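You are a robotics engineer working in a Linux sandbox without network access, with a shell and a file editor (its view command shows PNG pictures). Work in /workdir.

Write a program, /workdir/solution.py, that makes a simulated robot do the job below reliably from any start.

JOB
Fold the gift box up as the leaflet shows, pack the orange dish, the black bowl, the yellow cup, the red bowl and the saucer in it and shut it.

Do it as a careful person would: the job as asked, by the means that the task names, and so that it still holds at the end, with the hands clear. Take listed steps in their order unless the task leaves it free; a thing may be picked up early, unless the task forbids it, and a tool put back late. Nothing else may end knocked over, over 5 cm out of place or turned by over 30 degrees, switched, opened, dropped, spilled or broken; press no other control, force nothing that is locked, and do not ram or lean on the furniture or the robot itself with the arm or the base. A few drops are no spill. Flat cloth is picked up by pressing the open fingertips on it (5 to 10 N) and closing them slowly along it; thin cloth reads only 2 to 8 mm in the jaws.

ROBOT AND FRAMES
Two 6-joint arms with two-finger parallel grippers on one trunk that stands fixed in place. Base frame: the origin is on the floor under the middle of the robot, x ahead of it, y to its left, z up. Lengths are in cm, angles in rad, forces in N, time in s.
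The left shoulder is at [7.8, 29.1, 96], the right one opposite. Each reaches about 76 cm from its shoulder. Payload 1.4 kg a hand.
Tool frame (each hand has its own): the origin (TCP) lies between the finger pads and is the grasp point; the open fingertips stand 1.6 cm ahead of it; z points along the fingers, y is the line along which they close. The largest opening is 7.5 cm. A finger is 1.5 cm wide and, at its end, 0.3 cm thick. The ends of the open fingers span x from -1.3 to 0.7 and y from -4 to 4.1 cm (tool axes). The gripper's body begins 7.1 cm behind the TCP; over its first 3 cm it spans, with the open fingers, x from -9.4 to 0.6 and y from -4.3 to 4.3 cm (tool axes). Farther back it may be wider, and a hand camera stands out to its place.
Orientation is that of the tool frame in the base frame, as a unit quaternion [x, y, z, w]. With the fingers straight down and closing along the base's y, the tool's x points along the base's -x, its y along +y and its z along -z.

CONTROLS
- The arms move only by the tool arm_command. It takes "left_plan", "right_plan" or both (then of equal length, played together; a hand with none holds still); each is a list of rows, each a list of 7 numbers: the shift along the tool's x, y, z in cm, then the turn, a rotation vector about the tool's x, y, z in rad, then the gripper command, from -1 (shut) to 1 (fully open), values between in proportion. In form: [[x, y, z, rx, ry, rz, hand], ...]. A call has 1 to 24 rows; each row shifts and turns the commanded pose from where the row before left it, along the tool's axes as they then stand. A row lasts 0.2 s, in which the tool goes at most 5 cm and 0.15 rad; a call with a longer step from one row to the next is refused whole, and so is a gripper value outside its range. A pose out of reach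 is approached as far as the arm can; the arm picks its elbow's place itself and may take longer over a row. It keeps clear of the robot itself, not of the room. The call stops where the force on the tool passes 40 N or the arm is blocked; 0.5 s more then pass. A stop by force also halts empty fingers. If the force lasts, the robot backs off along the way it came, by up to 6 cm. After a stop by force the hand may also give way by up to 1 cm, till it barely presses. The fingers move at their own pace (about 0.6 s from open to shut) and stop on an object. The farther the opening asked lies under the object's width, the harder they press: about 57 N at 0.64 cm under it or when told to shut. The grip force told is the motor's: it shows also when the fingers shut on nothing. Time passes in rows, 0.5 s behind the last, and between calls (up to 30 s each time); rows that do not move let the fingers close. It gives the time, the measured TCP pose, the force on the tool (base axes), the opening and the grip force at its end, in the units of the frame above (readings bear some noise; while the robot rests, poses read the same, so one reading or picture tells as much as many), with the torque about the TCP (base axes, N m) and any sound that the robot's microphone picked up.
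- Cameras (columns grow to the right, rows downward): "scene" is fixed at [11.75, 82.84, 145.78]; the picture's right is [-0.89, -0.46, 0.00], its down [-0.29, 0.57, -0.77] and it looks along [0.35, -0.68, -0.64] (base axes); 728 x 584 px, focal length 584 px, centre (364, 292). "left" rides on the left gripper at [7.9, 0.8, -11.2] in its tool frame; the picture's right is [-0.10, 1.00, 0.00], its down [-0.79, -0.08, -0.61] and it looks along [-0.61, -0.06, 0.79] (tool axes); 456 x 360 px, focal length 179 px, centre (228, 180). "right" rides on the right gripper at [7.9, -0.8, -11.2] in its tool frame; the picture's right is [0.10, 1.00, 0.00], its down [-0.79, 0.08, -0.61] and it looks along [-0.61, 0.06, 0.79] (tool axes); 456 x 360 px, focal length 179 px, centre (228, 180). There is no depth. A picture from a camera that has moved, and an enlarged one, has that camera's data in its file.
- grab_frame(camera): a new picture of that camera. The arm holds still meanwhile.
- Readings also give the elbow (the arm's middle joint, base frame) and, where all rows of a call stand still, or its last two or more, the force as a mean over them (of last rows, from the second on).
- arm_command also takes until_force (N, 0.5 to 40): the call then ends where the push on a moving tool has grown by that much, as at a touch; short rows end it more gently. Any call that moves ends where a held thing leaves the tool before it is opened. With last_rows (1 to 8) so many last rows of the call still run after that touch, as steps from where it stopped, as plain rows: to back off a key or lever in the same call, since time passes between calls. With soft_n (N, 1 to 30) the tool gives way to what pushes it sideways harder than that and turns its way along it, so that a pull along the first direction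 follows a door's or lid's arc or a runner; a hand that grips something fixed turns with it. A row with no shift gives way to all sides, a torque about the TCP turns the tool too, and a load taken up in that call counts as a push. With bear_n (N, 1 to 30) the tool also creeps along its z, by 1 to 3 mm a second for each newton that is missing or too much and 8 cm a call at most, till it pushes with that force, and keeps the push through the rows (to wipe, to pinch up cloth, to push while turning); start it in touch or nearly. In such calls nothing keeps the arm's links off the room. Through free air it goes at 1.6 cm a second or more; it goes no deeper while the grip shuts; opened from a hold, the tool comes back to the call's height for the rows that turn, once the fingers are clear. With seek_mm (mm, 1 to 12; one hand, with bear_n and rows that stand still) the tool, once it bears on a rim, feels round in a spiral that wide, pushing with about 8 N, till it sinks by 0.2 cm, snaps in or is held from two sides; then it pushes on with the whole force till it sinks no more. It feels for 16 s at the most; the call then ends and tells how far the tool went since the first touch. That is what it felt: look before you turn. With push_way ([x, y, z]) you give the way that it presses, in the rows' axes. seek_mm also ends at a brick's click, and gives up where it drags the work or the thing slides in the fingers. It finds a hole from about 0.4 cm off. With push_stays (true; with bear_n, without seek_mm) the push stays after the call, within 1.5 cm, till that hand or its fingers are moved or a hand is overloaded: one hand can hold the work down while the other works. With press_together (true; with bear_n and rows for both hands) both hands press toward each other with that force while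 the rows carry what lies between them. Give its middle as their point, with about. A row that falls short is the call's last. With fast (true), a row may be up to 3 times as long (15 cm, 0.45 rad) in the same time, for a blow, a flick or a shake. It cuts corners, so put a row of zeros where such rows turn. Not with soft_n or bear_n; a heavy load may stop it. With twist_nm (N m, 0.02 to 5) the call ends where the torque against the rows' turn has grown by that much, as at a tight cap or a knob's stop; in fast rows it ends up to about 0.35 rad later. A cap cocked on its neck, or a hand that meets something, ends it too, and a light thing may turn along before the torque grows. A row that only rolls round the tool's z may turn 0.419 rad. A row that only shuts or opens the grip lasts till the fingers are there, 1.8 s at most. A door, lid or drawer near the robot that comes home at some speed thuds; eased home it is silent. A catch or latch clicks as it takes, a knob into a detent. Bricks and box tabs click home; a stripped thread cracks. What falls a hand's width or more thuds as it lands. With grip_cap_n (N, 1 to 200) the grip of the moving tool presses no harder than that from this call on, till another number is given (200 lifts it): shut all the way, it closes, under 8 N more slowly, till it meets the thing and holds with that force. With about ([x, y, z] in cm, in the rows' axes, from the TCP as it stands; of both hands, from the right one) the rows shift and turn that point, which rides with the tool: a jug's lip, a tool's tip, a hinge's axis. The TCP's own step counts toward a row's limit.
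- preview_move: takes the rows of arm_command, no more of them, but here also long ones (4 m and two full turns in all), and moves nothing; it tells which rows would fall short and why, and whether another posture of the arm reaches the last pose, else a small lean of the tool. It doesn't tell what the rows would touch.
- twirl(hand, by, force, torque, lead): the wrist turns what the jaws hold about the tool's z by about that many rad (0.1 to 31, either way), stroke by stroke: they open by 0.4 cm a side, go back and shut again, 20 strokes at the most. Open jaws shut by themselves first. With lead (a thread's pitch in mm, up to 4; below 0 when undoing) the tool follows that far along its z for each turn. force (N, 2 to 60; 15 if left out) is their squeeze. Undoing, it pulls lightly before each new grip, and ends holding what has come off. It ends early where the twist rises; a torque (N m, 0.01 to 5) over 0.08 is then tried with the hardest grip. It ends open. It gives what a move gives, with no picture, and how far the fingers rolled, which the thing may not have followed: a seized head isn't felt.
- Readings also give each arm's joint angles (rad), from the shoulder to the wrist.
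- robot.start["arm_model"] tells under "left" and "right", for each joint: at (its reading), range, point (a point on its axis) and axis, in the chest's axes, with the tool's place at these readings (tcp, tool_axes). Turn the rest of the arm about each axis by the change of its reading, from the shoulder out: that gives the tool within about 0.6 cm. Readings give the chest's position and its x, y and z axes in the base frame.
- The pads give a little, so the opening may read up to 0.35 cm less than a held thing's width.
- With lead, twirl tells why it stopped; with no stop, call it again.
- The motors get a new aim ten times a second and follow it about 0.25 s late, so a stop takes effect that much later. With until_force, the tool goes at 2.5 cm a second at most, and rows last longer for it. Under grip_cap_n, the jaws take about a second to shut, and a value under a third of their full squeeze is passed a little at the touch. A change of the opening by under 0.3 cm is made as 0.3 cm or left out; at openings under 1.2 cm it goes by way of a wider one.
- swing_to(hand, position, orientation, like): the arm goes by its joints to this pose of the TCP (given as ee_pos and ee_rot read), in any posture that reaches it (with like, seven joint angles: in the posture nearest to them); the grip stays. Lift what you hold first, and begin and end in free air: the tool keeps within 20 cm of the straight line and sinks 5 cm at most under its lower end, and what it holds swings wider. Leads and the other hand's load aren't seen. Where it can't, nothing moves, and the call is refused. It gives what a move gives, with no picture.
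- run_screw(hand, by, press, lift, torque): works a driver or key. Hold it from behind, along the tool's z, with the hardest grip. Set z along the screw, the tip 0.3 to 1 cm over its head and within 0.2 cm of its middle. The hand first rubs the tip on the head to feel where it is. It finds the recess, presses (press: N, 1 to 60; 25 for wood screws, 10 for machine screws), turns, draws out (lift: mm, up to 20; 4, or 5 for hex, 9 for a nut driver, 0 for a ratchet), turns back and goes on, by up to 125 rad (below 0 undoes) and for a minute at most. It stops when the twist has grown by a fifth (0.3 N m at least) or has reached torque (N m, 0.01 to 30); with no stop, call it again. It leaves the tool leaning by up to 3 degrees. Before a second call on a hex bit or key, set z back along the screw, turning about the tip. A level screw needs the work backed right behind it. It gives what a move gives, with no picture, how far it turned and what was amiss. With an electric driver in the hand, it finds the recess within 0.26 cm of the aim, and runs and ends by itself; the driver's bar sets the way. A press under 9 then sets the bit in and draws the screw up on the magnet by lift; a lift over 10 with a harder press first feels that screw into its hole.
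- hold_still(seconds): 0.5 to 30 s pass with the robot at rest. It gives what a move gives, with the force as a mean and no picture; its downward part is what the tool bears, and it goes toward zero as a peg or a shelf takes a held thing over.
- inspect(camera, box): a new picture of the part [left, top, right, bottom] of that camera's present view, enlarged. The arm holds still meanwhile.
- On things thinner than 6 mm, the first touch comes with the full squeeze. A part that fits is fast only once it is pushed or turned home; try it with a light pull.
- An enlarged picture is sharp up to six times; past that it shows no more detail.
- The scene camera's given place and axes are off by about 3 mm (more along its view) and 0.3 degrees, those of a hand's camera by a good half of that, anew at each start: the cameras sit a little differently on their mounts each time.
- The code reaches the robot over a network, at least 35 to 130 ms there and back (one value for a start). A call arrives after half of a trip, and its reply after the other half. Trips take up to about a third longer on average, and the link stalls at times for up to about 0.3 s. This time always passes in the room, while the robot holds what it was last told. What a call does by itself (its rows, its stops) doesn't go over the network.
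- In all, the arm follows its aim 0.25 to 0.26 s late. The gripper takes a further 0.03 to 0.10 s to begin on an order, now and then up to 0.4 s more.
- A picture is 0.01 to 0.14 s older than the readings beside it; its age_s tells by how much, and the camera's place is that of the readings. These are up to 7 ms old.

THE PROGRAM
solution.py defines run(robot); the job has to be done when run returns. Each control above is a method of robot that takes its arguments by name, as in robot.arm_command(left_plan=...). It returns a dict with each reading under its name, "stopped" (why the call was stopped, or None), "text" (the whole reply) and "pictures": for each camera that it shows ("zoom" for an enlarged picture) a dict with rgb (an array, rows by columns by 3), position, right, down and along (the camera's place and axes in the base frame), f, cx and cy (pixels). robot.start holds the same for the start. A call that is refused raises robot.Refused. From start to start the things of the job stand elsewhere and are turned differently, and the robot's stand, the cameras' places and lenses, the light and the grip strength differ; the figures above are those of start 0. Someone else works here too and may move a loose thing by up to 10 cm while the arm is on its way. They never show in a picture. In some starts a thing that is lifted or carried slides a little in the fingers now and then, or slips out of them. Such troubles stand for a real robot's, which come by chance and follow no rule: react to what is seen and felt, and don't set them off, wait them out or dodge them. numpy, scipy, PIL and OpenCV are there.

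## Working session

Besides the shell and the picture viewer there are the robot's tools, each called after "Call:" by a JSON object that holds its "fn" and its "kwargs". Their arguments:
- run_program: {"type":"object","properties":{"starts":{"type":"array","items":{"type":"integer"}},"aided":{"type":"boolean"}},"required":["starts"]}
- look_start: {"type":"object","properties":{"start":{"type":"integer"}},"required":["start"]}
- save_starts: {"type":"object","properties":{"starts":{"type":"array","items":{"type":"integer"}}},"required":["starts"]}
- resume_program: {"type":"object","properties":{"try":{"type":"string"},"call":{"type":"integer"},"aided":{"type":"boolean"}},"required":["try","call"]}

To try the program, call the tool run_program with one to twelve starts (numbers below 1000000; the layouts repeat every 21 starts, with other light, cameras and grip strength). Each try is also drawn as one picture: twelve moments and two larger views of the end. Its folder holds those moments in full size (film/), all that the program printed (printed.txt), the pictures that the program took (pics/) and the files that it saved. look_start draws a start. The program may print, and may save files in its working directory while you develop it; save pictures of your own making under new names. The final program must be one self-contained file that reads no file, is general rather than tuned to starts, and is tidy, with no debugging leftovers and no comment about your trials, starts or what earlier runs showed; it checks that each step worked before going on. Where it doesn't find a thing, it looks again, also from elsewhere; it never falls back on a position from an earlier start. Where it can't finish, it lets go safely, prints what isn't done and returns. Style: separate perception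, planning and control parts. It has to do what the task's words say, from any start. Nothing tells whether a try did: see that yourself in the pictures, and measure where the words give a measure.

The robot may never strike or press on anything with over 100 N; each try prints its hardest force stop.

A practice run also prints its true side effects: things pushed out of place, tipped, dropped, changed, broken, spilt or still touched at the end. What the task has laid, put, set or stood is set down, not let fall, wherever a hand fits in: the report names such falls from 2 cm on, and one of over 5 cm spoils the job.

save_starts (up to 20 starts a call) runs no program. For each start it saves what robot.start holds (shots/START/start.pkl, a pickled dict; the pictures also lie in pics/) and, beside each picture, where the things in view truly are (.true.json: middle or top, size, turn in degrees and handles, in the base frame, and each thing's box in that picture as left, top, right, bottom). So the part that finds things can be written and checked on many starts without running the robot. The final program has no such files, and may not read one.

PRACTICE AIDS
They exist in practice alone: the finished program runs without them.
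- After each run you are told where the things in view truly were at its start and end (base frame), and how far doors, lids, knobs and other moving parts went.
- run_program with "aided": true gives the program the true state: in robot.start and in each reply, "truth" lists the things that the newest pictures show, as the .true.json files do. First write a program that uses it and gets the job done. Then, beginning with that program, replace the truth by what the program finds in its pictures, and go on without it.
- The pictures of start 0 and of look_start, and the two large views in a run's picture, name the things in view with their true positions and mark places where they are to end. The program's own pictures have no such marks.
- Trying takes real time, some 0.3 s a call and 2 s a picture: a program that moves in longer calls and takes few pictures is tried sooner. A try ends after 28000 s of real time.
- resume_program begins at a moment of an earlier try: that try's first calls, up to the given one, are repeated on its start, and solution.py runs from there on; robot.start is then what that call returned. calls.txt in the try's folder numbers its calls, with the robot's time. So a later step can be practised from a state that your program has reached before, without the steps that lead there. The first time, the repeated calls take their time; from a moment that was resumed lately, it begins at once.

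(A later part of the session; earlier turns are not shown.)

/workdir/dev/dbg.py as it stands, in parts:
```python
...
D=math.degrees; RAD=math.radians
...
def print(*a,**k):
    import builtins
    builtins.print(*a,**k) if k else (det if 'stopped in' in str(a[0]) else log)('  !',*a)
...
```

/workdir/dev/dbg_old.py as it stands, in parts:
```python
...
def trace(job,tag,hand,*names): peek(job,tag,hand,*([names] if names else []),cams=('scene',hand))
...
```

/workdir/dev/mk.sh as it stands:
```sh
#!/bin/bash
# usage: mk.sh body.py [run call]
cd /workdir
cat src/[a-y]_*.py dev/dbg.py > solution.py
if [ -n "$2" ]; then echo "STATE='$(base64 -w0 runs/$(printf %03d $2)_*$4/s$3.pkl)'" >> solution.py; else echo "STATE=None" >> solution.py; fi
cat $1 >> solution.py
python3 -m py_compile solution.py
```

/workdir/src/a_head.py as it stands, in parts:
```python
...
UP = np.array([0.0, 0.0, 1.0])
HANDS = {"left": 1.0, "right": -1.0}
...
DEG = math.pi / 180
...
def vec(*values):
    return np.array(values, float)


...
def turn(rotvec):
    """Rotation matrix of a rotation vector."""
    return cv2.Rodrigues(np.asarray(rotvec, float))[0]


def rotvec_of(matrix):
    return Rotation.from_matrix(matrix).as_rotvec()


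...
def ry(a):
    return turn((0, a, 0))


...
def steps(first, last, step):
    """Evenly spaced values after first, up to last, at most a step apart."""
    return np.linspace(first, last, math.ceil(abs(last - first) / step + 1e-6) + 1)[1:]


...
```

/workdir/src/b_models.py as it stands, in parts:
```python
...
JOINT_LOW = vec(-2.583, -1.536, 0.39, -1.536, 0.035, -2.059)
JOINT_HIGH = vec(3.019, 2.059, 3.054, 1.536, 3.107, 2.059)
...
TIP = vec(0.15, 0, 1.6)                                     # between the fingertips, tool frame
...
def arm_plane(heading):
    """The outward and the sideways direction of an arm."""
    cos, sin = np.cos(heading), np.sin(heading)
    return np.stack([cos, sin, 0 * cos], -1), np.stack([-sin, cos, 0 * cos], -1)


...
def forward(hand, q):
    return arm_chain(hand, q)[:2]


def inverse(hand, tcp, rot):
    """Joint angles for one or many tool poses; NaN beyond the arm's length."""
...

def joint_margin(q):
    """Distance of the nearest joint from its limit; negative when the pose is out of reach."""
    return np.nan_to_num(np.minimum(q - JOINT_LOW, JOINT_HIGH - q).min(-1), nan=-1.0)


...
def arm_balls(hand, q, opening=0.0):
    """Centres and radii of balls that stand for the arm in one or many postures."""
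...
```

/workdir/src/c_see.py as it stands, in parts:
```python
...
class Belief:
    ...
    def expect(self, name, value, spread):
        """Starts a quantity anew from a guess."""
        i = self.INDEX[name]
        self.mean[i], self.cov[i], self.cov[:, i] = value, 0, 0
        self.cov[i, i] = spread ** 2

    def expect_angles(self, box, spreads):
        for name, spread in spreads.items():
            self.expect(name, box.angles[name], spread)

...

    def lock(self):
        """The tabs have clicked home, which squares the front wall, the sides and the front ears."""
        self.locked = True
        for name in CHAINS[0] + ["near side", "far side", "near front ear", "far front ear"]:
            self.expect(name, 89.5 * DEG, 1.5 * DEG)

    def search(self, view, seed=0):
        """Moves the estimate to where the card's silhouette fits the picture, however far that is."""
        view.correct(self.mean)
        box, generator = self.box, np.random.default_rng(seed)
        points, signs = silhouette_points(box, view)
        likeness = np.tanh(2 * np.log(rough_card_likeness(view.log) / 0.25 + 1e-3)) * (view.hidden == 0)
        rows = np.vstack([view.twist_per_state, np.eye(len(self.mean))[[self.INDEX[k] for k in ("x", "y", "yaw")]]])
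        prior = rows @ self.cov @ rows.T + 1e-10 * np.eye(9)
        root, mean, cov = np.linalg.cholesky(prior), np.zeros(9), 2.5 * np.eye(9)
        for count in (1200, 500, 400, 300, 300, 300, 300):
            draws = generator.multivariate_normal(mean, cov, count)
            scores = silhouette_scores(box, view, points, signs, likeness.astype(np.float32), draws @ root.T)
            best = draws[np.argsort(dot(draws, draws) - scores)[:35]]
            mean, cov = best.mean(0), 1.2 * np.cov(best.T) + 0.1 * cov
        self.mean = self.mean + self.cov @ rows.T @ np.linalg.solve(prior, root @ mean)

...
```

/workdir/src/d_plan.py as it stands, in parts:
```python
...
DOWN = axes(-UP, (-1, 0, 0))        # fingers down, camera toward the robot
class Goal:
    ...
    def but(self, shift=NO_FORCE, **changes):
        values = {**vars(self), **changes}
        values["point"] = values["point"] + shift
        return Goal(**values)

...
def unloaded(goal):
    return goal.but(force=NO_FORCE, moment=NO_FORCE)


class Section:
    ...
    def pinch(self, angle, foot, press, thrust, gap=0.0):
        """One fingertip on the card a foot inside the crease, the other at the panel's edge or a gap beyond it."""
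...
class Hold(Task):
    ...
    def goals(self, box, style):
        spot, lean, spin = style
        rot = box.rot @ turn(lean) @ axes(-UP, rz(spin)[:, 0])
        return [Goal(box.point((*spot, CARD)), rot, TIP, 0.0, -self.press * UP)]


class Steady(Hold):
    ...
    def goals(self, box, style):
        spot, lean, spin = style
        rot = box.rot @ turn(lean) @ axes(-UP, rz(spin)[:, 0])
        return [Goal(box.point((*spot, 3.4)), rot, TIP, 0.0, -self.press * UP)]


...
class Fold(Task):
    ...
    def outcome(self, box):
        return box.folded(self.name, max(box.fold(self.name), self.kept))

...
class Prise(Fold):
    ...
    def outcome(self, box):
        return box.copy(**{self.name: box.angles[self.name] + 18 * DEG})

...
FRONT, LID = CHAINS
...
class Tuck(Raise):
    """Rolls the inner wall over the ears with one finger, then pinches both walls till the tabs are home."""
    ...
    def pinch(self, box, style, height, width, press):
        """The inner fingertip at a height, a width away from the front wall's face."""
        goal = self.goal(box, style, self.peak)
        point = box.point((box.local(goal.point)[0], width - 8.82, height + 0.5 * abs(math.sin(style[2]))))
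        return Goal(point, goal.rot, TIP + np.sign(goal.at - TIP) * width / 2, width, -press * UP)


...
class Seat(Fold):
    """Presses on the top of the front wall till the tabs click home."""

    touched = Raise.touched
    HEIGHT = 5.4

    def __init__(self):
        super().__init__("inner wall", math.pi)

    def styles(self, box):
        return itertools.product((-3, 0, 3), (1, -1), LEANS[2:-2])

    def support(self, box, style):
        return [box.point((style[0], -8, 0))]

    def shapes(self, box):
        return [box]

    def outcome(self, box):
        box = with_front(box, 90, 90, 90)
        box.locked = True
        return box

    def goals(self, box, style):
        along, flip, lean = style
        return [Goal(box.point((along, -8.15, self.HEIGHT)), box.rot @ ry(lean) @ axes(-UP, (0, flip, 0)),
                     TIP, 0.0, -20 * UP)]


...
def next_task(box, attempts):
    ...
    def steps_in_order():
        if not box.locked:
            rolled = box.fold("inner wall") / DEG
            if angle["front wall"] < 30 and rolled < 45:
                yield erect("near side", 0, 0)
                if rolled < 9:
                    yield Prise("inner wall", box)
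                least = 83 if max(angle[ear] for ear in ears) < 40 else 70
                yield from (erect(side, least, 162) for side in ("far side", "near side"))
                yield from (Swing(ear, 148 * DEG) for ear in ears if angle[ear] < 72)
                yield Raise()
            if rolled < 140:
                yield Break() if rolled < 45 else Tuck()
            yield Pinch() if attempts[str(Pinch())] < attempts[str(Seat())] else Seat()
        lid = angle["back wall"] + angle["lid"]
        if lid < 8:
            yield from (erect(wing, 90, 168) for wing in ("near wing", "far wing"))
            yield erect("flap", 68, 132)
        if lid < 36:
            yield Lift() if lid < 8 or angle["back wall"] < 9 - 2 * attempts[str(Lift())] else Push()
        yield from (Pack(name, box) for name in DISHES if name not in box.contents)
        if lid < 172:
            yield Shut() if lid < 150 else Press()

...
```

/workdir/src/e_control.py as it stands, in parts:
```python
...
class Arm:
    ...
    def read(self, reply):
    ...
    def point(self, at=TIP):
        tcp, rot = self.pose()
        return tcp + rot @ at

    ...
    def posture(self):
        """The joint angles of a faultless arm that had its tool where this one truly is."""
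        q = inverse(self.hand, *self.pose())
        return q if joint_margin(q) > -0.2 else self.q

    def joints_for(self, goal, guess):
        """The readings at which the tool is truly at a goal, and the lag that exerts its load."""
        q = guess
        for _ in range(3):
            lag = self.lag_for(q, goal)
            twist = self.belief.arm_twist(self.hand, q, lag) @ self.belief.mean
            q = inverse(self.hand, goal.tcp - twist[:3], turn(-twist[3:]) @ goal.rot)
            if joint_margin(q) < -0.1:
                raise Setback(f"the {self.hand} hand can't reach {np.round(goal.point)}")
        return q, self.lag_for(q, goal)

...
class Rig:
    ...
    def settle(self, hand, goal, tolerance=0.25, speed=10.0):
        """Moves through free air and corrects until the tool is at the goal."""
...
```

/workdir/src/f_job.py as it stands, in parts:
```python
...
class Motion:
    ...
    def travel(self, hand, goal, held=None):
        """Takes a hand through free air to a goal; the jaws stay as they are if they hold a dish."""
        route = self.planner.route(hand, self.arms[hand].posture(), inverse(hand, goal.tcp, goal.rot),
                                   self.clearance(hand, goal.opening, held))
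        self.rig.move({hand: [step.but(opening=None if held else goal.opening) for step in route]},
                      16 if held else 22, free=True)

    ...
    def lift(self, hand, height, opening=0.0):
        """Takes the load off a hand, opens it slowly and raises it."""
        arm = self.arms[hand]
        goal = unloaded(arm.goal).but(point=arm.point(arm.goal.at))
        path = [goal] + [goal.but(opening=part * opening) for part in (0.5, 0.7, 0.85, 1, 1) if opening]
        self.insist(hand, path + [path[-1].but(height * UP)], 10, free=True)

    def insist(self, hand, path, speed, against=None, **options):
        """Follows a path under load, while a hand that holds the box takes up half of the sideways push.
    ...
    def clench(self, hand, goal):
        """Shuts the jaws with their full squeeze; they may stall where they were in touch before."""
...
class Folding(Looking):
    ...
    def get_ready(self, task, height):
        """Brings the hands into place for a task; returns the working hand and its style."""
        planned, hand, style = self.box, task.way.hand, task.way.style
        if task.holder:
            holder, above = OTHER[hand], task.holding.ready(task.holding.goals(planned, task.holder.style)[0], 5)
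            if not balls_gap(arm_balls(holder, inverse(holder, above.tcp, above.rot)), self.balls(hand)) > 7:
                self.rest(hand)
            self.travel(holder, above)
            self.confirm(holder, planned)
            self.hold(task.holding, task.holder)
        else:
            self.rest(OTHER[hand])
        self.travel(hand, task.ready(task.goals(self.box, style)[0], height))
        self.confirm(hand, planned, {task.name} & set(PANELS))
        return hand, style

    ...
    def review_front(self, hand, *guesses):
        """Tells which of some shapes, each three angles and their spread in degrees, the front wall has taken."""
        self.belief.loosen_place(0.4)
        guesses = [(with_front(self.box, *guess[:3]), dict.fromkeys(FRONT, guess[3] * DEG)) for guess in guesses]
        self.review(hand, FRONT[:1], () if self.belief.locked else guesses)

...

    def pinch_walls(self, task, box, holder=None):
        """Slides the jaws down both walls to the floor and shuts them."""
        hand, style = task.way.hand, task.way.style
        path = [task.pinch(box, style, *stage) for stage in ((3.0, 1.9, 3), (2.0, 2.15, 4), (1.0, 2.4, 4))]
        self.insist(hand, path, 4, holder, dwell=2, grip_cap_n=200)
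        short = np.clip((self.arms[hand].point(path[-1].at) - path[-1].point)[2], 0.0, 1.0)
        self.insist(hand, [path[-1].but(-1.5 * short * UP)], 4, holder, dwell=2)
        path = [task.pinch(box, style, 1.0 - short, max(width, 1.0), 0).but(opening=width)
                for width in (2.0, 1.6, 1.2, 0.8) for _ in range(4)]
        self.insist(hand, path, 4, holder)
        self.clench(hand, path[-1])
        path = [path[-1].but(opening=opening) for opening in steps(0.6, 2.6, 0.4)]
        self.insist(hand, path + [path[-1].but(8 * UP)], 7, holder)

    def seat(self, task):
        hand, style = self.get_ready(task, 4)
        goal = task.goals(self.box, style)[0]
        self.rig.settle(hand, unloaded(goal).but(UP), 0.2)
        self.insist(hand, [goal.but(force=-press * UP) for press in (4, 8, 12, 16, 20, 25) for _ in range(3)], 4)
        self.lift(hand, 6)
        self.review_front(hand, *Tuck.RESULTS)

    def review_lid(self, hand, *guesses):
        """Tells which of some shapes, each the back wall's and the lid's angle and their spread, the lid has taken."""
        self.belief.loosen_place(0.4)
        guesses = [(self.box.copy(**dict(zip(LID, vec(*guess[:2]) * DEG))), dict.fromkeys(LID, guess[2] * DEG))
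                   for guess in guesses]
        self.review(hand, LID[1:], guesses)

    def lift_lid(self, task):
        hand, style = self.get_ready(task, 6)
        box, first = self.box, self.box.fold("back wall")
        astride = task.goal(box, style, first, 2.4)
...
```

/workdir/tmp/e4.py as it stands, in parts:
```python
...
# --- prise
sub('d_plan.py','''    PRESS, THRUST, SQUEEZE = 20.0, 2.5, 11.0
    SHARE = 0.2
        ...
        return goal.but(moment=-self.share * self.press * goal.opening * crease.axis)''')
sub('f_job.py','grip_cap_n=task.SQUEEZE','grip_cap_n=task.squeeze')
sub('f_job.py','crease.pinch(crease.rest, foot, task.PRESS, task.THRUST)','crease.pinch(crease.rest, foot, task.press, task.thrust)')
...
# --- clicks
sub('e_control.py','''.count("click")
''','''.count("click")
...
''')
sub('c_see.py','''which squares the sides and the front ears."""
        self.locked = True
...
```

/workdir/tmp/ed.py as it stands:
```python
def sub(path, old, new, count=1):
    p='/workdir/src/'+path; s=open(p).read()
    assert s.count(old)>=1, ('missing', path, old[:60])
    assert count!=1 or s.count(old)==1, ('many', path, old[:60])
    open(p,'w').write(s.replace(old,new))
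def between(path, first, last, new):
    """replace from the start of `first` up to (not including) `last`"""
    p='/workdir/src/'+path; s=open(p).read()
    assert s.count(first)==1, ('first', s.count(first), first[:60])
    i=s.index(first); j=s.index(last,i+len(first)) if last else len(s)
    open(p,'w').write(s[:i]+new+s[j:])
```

```bash
cd /workdir; cat runs/079_*/log.txt
```

```text
   cap8 shut 90.0,69.6,110.5 y-7.6 z2.8 o0.90 S12 F-0,-1
   405 TXT heard: click, click
   down 89.8,81.3,99.2 y-7.5 z2.3 o0.92 S10 F0,-14
   open 89.5,81.3,97.8 y-7.8 z0.9 o2.23 S0 F0,-0
397 Pinch iw r(0.0,1.0,0.0) 19s 43,1,6(e0.7) fw 88/90 wt 89/81 iw 90/98  
end 410 t978 wall 26
```

```bash
cd /workdir; cat > tmp/e5.py <<'E'
from ed import *
between('f_job.py','    def pinch_walls(self','    def review_lid(','''    def pinch_walls(self, task, box, holder=None):
        """Pinches both walls hard at the floor, then lightly higher up, where the jaws draw the tabs down into their slots."""
        hand, style = task.way.hand, task.way.style
        path = [task.pinch(box, style, *stage) for stage in ((3.0, 1.9, 3), (2.0, 2.15, 4), (1.0, 2.4, 4))]
        self.insist(hand, path, 4, holder, dwell=2, grip_cap_n=200)
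        short = np.clip((self.arms[hand].point(path[-1].at) - path[-1].point)[2], 0.0, 1.0)
        self.insist(hand, [path[-1].but(-1.5 * short * UP)], 4, holder, dwell=2)
        path = [task.pinch(box, style, 1.0 - short, width, 0) for width in (2.0, 1.5, 1.0) for _ in range(3)]
        self.insist(hand, path, 4, holder)
        self.clench(hand, path[-1])
        high = task.pinch(box, style, 2.8, 1.0, 0)
        for squeeze in (8, 12, 18, None):
            path = [self.arms[hand].goal.but(opening=opening) for opening in steps(0.6, 2.2, 0.4)]
            self.insist(hand, path + [unloaded(path[-1]), high.but(opening=2.2)], 5, holder, dwell=1, grip_cap_n=200)
            if self.belief.locked or not squeeze:
                break
            low = task.pinch(box, style, 0.9, 1.0, squeeze + 2).but(opening=0.0)
            self.insist(hand, [high.but(opening=0.0)], 4, holder, dwell=8, grip_cap_n=squeeze)
            self.insist(hand, [high.but(opening=0.0, force=low.force / 2), low], 3, holder, dwell=3)
        self.insist(hand, [high.but(6 * UP, opening=2.6)], 7, holder)

    def seat(self, task):
        hand, style = self.get_ready(task, 4)
        goal = task.goals(self.box, style)[0]
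        self.rig.settle(hand, unloaded(goal).but(UP), 0.2)
        self.insist(hand, [goal.but(force=-press * UP) for press in (4, 8, 12, 16, 20, 25) for _ in range(3)], 4)
        self.lift(hand, 6)
        if self.belief.locked:
            self.belief.expect_angles(task.outcome(self.box), dict.fromkeys(FRONT[1:], 0.5 * DEG))
        self.review_front(hand, *Tuck.RESULTS)

''')
between('c_see.py','    def lock(self):','    def search(','''    def lock(self):
        """The tabs have clicked, which squares the front wall and the sides, but may leave the inner wall a little high."""
        self.locked = True
        for name in ("front wall", "near side", "far side", "near front ear", "far front ear"):
            self.expect(name, 89.5 * DEG, 1.5 * DEG)
        self.expect("wall top", 81 * DEG, 0.5 * DEG)
        self.expect("inner wall", 98 * DEG, 0.5 * DEG)

''')
sub('d_plan.py','''        lid = angle["back wall"] + angle["lid"]
''','''        if angle["wall top"] < 85:
            yield Seat()
        lid = angle["back wall"] + angle["lid"]
''')
sub('d_plan.py','"""Presses on the top of the front wall till the tabs click home."""','"""Presses on the top of the front wall till the tabs are right home."""')
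E
cd tmp && python3 e5.py && cd .. && dev/mk.sh tmp/empty.py && OMP_NUM_THREADS=1 python3 tmp/p1.py q 5
```

```text
5 [29. -4.] Park red[53. 56.] Park sau[63. 56.] [35,12,-20] Pr2.4 Be0.0 Pr0.0 Pr1.5 Be0.0 Fl0.6 Fl0.8 [35,4,0] Sw0.2 Sw0.5 Sw0.1 Sw0.5 Ra0.2 Br0.4 Tu0.0 Se0.0 [35,12,-10] Pr1.4 Be0.0 Fl1.8 Pr2.6 Be0.0 Fl1.0 Pr0.8 Be0.1 Fl0.8 Li0.0 Pu0.2 o0.3 b0.5 y0.5 r0.8 s2.1 Sh0.1 50s
```

```bash
cd /workdir; grep -h -E "^  !|STOP" runs/078_*/log.txt | grep -v "V[0-3]" | sed -E 's/[0-9]+//g; s/\[.*\]//' | cut -c1-90 | sort | uniq -c | sort -rn | head -30; grep -n -B1 -A2 "can't reach" runs/078_*/log.txt | cut -c1-170 | head -40
```

```text
     15   ! backing off: the right hand can't reach 
     14   ! slide the box: the yellow cup isn't where it was
     13   ! park the yellow cup: the yellow cup isn't where it was
      8   ! tuck the inner wall: the box isn't as planned
      5   ! pack the black bowl: the box isn't as expected
      5     STOP row  (left hand): the force on the tool passed its
      3   ! swing the far front ear: the right hand can't reach 
      2   ! seat the inner wall: the box isn't as planned
      2   ! park the red bowl: the red bowl isn't where it was
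      2   ! backing off: a move fell short
      2     STOP row  (right hand): the force on the tool passed it
      2     STOP row  (right hand): the arm was blocked (hand on so
      1   ! swing the near back ear: the yellow cup isn't where it was
      1   ! slide the box: the right hand can't reach 
      1   ! slide the box: the box isn't as expected
      1   ! shut the lid: the left hand can't reach 
      1   ! shut the lid: the box isn't as planned
      1   ! shut the lid: the box isn't as expected
      1   ! seat the inner wall: the yellow cup isn't where it was
      1   ! park the yellow cup: a move fell short
      1   ! park the red bowl: the red bowl can't be seen from close by
      1   ! pack the orange dish: the box isn't as expected
      1   ! pack the black bowl: the black bowl isn't where it was
      1   ! a move fell short
      1     STOP row  (right hand): the arm was blocked; the comman
      1     STOP row  (right hand): the arm was blocked (hand on s
      1     STOP row  (left hand): the force on the tool passed it
runs/078_start10/log.txt-93-1237 Slide box r(3.1) 25s 41,-8,-1(e0.5)  want [41. -8.  0.] yaw/0.0 
runs/078_start10/log.txt:94:  ! shut the lid: the left hand can't reach [ 40. -10.  96.]
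runs/078_start10/log.txt-95-1246 Shut lid l(0.0,-1.0,0.2,-0.6) 45s 41,-8,-1(e2.3) bw 23 lid 77/126 nw 100/118 fbe 105/172 Fw 99/118  nofit[1252]
runs/078_start10/log.txt-96-  ! shut the lid: the box isn't as planned
--
runs/078_start18/log.txt-57-662 Prise nw l(-0.4,1.0,0.2,0.8) 17s 56,-12,40(e0.2) nw 8/11  
runs/078_start18/log.txt:58:  ! slide the box: the right hand can't reach [ 59. -13.  86.]
runs/078_start18/log.txt-59-676 Slide box r(3.1) 16s 56,-4,40(e0.2)  want [56. -4. 40.] yaw/40.0 
runs/078_start18/log.txt-60-686 Prise nw l(-0.4,1.0,0.2,0.7) 30s 56,-4,39(e0.2) nw 16±3/12  
--
runs/078_start2/log.txt-33-390 Drag box r(3.1) 14s 39,-0,-1(e0.5)  want [ 47. -12.  20.] yaw/-1.0 
runs/078_start2/log.txt:34:  ! backing off: the right hand can't reach [39. -0. 92.]
runs/078_start2/log.txt-35-  ! tuck the inner wall: the box isn't as planned
runs/078_start2/log.txt-36-398 Tuck iw r(-1.5,1.0,0.0) 27s 39,-0,-2(e0.4) fw 48 wt 30±11/43 iw 35±2/12  
--
runs/078_start3/log.txt-36-  ! tuck the inner wall: the box isn't as planned
runs/078_start3/log.txt:37:  ! backing off: the right hand can't reach [ 49. -18.  90.]
runs/078_start3/log.txt-38-393 Tuck iw r(1.5,1.0,0.0) 30s 48,-8,12(e0.5) fw 92/90 wt 30±10/80 iw 89±3/99  
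runs/078_start3/log.txt-39-404 Drag box r(3.1) 26s 49,-8,15(e0.4)  want [50. -8. 20.] yaw/15.0 nofit[410]
--
runs/078_start3/log.txt-70-  ! backing off: a move fell short
runs/078_start3/log.txt:71:  ! backing off: the right hand can't reach [42. -4. 89.]
runs/078_start3/log.txt:72:  ! backing off: the right hand can't reach [42. -4. 88.]
runs/078_start3/log.txt-73-630 Park yc r(0.0,0.0) 15s 49,-11,20(e0.5)   at None want [-15.4 -31.3] true [-17.9   3.8   1.1] tilt 0 
runs/078_start3/log.txt-74-   635 TXT right hand SHORT: row 2 (row 2: joint 4 at its end (1 is at the shoulder); short by 0.8 cm and 0.052 rad)
runs/078_start3/log.txt-75-  ! a move fell short
runs/078_start3/log.txt:76:  ! backing off: the right hand can't reach [41. -4. 89.]
runs/078_start3/log.txt:77:  ! backing off: the right hand can't reach [41. -4. 88.]
runs/078_start3/log.txt-78-  ! slide the box: the yellow cup isn't where it was
runs/078_start3/log.txt-79-640 Slide box r(3.1) 11s 49,-11,20(e0.6)  want [44.  0.  0.] yaw/20.0 
--
runs/078_start3/log.txt-128-  ! backing off: a move fell short
runs/078_start3/log.txt:129:  ! backing off: the right hand can't reach [ 48. -21.  91.]
runs/078_start3/log.txt:130:  ! backing off: the right hand can't reach [ 48. -21.  91.]
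runs/078_start3/log.txt-131-752 Slide box r(3.1) 9s 49,-11,20(e0.6)  want [44.  0.  0.] yaw/20.0 
runs/078_start3/log.txt-132-   756 TXT right hand SHORT: row 1 (row 1: joint 4 at its end (1 is at the shoulder); short by 0.7 cm and 0.052 rad)
--
runs/078_start3/log.txt-134-755 Park yc r(0.5,0.0) 4s 49,-11,20(e0.6)   at [-4.7 10.  -0. ] want [-15.5 -31.1] true [-18.    4.    1.1] tilt 0 
runs/078_start3/log.txt:135:  ! backing off: the right hand can't reach [ 48. -21.  91.]
runs/078_start3/log.txt:136:  ! backing off: the right hand can't reach [ 48. -21.  91.]
```

```bash
cd /workdir; grep -A2 "far front ear: the right hand can't reach" runs/078_*/log.txt | cut -c1-190; grep -B4 "far front ear: the right hand can't reach" runs/078_start*/detail.txt | cut -c1-200 | head -12; grep -B1 -A3 "STOP.*force" runs/078_*/log.txt | cut -c6-150 | grep -v "V[0-3]" | head -50
```

```text
runs/078_start9/log.txt:  ! swing the far front ear: the right hand can't reach [ 53. -13.  82.]
runs/078_start9/log.txt-219 Swing ffe r(-0.7,1.0,-1.2) 7s 44,-1,-0(e0.1) ffe -0  
runs/078_start9/log.txt:  ! swing the far front ear: the right hand can't reach [ 53. -13.  82.]
runs/078_start9/log.txt-226 Swing ffe r(-0.7,1.0,-1.2) 7s 44,-1,-0(e0.1) ffe 0±2  
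runs/078_start9/log.txt-  ! backing off: the right hand can't reach [40. -9. 97.]
--
runs/078_start9/log.txt:  ! swing the far front ear: the right hand can't reach [ 52. -13.  83.]
runs/078_start9/log.txt-233 Swing ffe r(-0.7,1.0,-1.2) 7s 44,-1,-0(e0.2) ffe -1  
runs/078_start9/log.txt-  ! backing off: the right hand can't reach [40. -9. 96.]
runs/078_start9/detail.txt-205 Swing nfe r(0.7,1.0,1.6) 34s 44,-1,-0(e0.1) nfe 82/85  
runs/078_start9/detail.txt-## 219 Swing ffe r(-0.7,1.0,-1.2) ((0, 25), array([0., 0., 0.]), np.float64(2.0943951023931953))
runs/078_start9/detail.txt- 221 look hand sh0.90/139/1 44,-1,-0(e0.1) iw 18/16 nfe 82/85 fs 80
runs/078_start9/detail.txt-   223 l at [ 0.2 24.9  0.4] goal [ 0.  25.   0.3] drot [-0. -0. -0.] F [  0.   0. -15.] o 0.0 41.5  4.3 0.10 W16
runs/078_start9/detail.txt:  ! swing the far front ear: the right hand can't reach [ 53. -13.  82.]
--
runs/078_start9/detail.txt- 226 look hand sh0.97/196/0 44,-1,-0(e0.1) iw 18 nfe 82/85 fs 80
runs/078_start9/detail.txt-## 226 Swing ffe r(-0.7,1.0,-1.2) ((0, 25), array([0., 0., 0.]), np.float64(2.0943951023931953))
runs/078_start9/detail.txt- 228 look hand sh0.90/138/0 44,-1,-0(e0.1) iw 18 nfe 82/85 fs 80
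runs/078_start9/detail.txt-   230 l at [-0.1 24.9  0.4] goal [-0.  25.   0.3] drot [-0.  0. -0.] F [  0.   0. -15.] o 0.0 45.3  4.2 0.09 W17
runs/078_start9/detail.txt:  ! swing the far front ear: the right hand can't reach [ 53. -13.  82.]
--
078_start13/log.txt-368 Prise nw l(1.4,1.0,0.0,0.6) 38s 36,-1,-18(e0.1) nw 16/17  
078_start13/log.txt:   390 STOP row 2 (left hand): the force on the tool passed its
078_start13/log.txt-      l dev [-1.3 -0.4 -0.6] 1.5 0.07 W1 2 20
078_start13/log.txt-383 Bend nw l(-0.4,1.0,0.0) 10s 36,-1,-18(e0.9) nw 16/17  
078_start13/log.txt-392 Slide box r(3.1) 26s 47,-12,30(e0.2)  want [ 47. -12.  30.] yaw/30.0 

078_start18/log.txt-649 Prise nw l(-0.4,1.0,0.0,0.8) 31s 56,-12,40(e0.2) nw 8±3/5  
078_start18/log.txt:   671 STOP row 5 (left hand): the force on the tool passed its
078_start18/log.txt-      l dev [ 0.4  3.8 -6. ] 7.1 0.13 W3 5 16
078_start18/log.txt-662 Prise nw l(-0.4,1.0,0.2,0.8) 17s 56,-12,40(e0.2) nw 8/11  
078_start18/log.txt-  ! slide the box: the right hand can't reach [ 59. -13.  86.]

078_start2/log.txt-   451 TXT heard: click, click
078_start2/log.txt:   456 STOP row 8 (right hand): the force on the tool passed it
078_start2/log.txt-      r dev [-0.7 -0.7 -7.3] 7.3 0.02 W3 8 9
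078_start2/log.txt-      l dev [-2.5  1.5 -6.6] 7.2 0.08 W4 8 9
078_start2/log.txt-444 Tuck iw r(0.0,1.0,0.2) 25s 44,-11,14(e0.5) fw 86/89 wt 23±8/92 iw 126/88  

078_start2/log.txt-575 Seat iw r(-3.0,1.0,0.0) 17s 47,-13,19(e0.6) fw 89/89 wt 90/92 iw 90/87  
078_start2/log.txt:   588 STOP row 3 (left hand): the force on the tool passed its
078_start2/log.txt-      l dev [-2.2  3.4 -3.7] 5.5 0.14 W1 3 7
078_start2/log.txt-581 Prise nw l(-0.4,1.0,0.2,0.8) 18s 47,-13,19(e0.7) nw 0/1  
078_start2/log.txt-591 Prise nw l(1.4,1.0,0.2,0.8) 30s 47,-13,19(e0.6) nw 17/18  

078_start4/log.txt:   428 STOP row 10 (left hand): the force on the tool passed it
078_start4/log.txt-      l dev [-9.5  0.6 -6.1] 11.3 0.37 W2 10 16
078_start4/log.txt-418 Prise Fw l(-3.2,-1.0,0.0,0.8) 23s 44,-8,20(e0.2) Fw 11/15  
078_start4/log.txt:   443 STOP row 7 (left hand): the force on the tool passed its
078_start4/log.txt-      l dev [ 0.1  0.6 -2.3] 2.4 0.03 W1 7 20
078_start4/log.txt-433 Bend Fw l(0.4,-1.0,0.0) 22s 43,-8,22(e0.3) Fw 15/78  
078_start4/log.txt-448 Flatten Fw l(-1.4,-1.0,0.0,0.5) 30s 43,-8,21(e0.0) Fw 96/100  

078_start5/log.txt-319 Prise nw l(1.4,1.0,0.0,0.7) 32s 35,12,-10(e0.1) nw 17/19  
078_start5/log.txt:   337 STOP row 2 (left hand): the force on the tool passed its
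078_start5/log.txt-      l dev [-3.4 -0.5 -0.6] 3.5 0.10 W6 2 19
078_start5/log.txt-332 Bend nw l(-0.4,1.0,0.0) 8s 35,12,-10(e0.8) nw 17/16  
078_start5/log.txt-339 Slide box l(3.1) 17s 32,12,-10(e0.2)  want [ 32.  12. -10.] yaw/-10.0 

078_start7/log.txt:   88 STOP row 4 (right hand): the force on the tool passed it
078_start7/log.txt-      r dev [-4.5  0.9 -6.4] 7.9 0.14 W2 4 18
078_start7/log.txt-80 Prise fs r(5.8,1.0,0.0,0.8) 15s 44,-12,-12(e0.2) fs -0/1  
```

```bash
cd /workdir; cat > tmp/e6.py <<'E'
from ed import *
sub('b_models.py','''def joint_margin(q):''','''def nearest_posture(hand, tcp, rot):
    """Joint angles for a tool pose; the hand pitches about its fingertips by as much as the wrist can't bend down."""
    tip = tcp + rot @ TIP
    for _ in range(4):
        q = inverse(hand, tip - rot @ TIP, rot)
        excess = q[3] - JOINT_HIGH[3] + 0.04
        if not excess > 0:
            break
        rot = turn(-excess * arm_plane(-HANDS[hand] * q[0])[1]) @ rot
    return q


def joint_margin(q):''')
sub('e_control.py','q = inverse(self.hand, goal.tcp - twist[:3]','q = nearest_posture(self.hand, goal.tcp - twist[:3]')
sub('f_job.py','self.arms[hand].posture(), inverse(hand, goal.tcp, goal.rot),','self.arms[hand].posture(), nearest_posture(hand, goal.tcp, goal.rot),')
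sub('f_job.py','arm_balls(holder, inverse(holder, above.tcp, above.rot))','arm_balls(holder, nearest_posture(holder, above.tcp, above.rot))')
E
cd tmp && python3 e6.py && cd .. && dev/mk.sh tmp/empty.py && python3 - <<'E'
exec(open('/workdir/dev/off.py').read())
for p in ((53,-13,82),(40,-9,97),(59,-13,86),(60,-20,100),(27,-44,98),(35,0,105)):
  for lean in (0,20,-20):
    rot=ry(lean*DEG)@DOWN; p=vec(*p); tcp=p-rot@TIP
    q0=inverse('right',tcp,rot); q=nearest_posture('right',tcp,rot); t,r=forward('right',q)
    print(p,lean,q0[3].round(2),q[3].round(2),(t+r@TIP-p).round(2),round(D(np.linalg.norm(rotvec_of(r@rot.T)))))
E
```

```text
numpy/linalg/_linalg.py:2431: RuntimeWarning: invalid value encountered in det
  r = _umath_linalg.det(a, signature=signature)
Traceback (most recent call last):
  File "<stdin>", line 6, in <module>
  File "/workdir/src/a_head.py", line 53, in rotvec_of
    return Rotation.from_matrix(matrix).as_rotvec()
           ~~~~~~~~~~~~~~~~~~~~^^^^^^^^
  File "scipy/spatial/transform/_rotation.pyx", line 1159, in scipy.spatial.transform._rotation.Rotation.from_matrix
numpy.linalg.LinAlgError: SVD did not converge
```

```bash
cd /workdir; cat > tmp/e7.py <<'E'
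from ed import *
between('b_models.py','def nearest_posture(','def joint_margin(q):','''def nearest_posture(hand, tcp, rot):
    """Joint angles for a tool pose; where elbow or wrist are at their end, the hand leans back about its fingertips."""
    exact, tip = inverse(hand, tcp, rot), tcp + rot @ TIP
    for lean in np.arange(0, 0.35, 0.015):
        leaning = turn(-lean * arm_plane(-HANDS[hand] * exact[0])[1]) @ rot
        q = inverse(hand, tip - leaning @ TIP, leaning)
        if q[2] > JOINT_LOW[2] + 0.04 and q[3] < JOINT_HIGH[3] - 0.04:
            return q
    return exact


''')
E
cd tmp && python3 e7.py && cd .. && dev/mk.sh tmp/empty.py && python3 - <<'E'
exec(open('/workdir/dev/off.py').read())
for p in ((53,-13,82),(40,-9,97),(59,-13,86),(60,-20,100),(27,-44,98),(35,0,105)):
  for lean in (0,-20):
    rot=ry(lean*DEG)@DOWN; p=vec(*p); tcp=p-rot@TIP
    q0=inverse('right',tcp,rot); q=nearest_posture('right',tcp,rot); t,r=forward('right',q)
    print(p,lean,q0[2:4].round(2),q[2:4].round(2),(t+r@TIP-p).round(2),np.degrees(np.arccos((np.trace(r@rot.T)-1)/2-1e-9)).round())
E
```

```text
[ 53. -13.  82.] 0 [nan nan] [0.44 1.37] [0. 0. 0.] 5.0
[ 53. -13.  82.] -20 [1.24 0.75] [1.24 0.75] [0. 0. 0.] 0.0
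[40. -9. 97.] 0 [0.8  1.61] [0.98 1.47] [ 0.  0. -0.] 4.0
[40. -9. 97.] -20 [1.39 1.11] [1.39 1.11] [0. 0. 0.] 0.0
[ 59. -13.  86.] 0 [nan nan] [nan nan] [nan nan nan] nan
[ 59. -13.  86.] -20 [nan nan] [0.54 1.12] [-0.  0.  0.] 2.0
[ 60. -20. 100.] 0 [nan nan] [nan nan] [nan nan nan] nan
[ 60. -20. 100.] -20 [nan nan] [0.49 1.22] [0. 0. 0.] 13.0
[ 27. -44.  98.] 0 [1.69 1.38] [1.69 1.38] [ 0.  0. -0.] 0.0
[ 27. -44.  98.] -20 [1.95 1.12] [1.95 1.12] [ 0. -0.  0.] 0.0
[ 35.   0. 105.] 0 [nan nan] [0.88 1.47] [0. 0. 0.] 18.0
[ 35.   0. 105.] -20 [0.64 1.65] [0.88 1.47] [0. 0. 0.] 4.0
```

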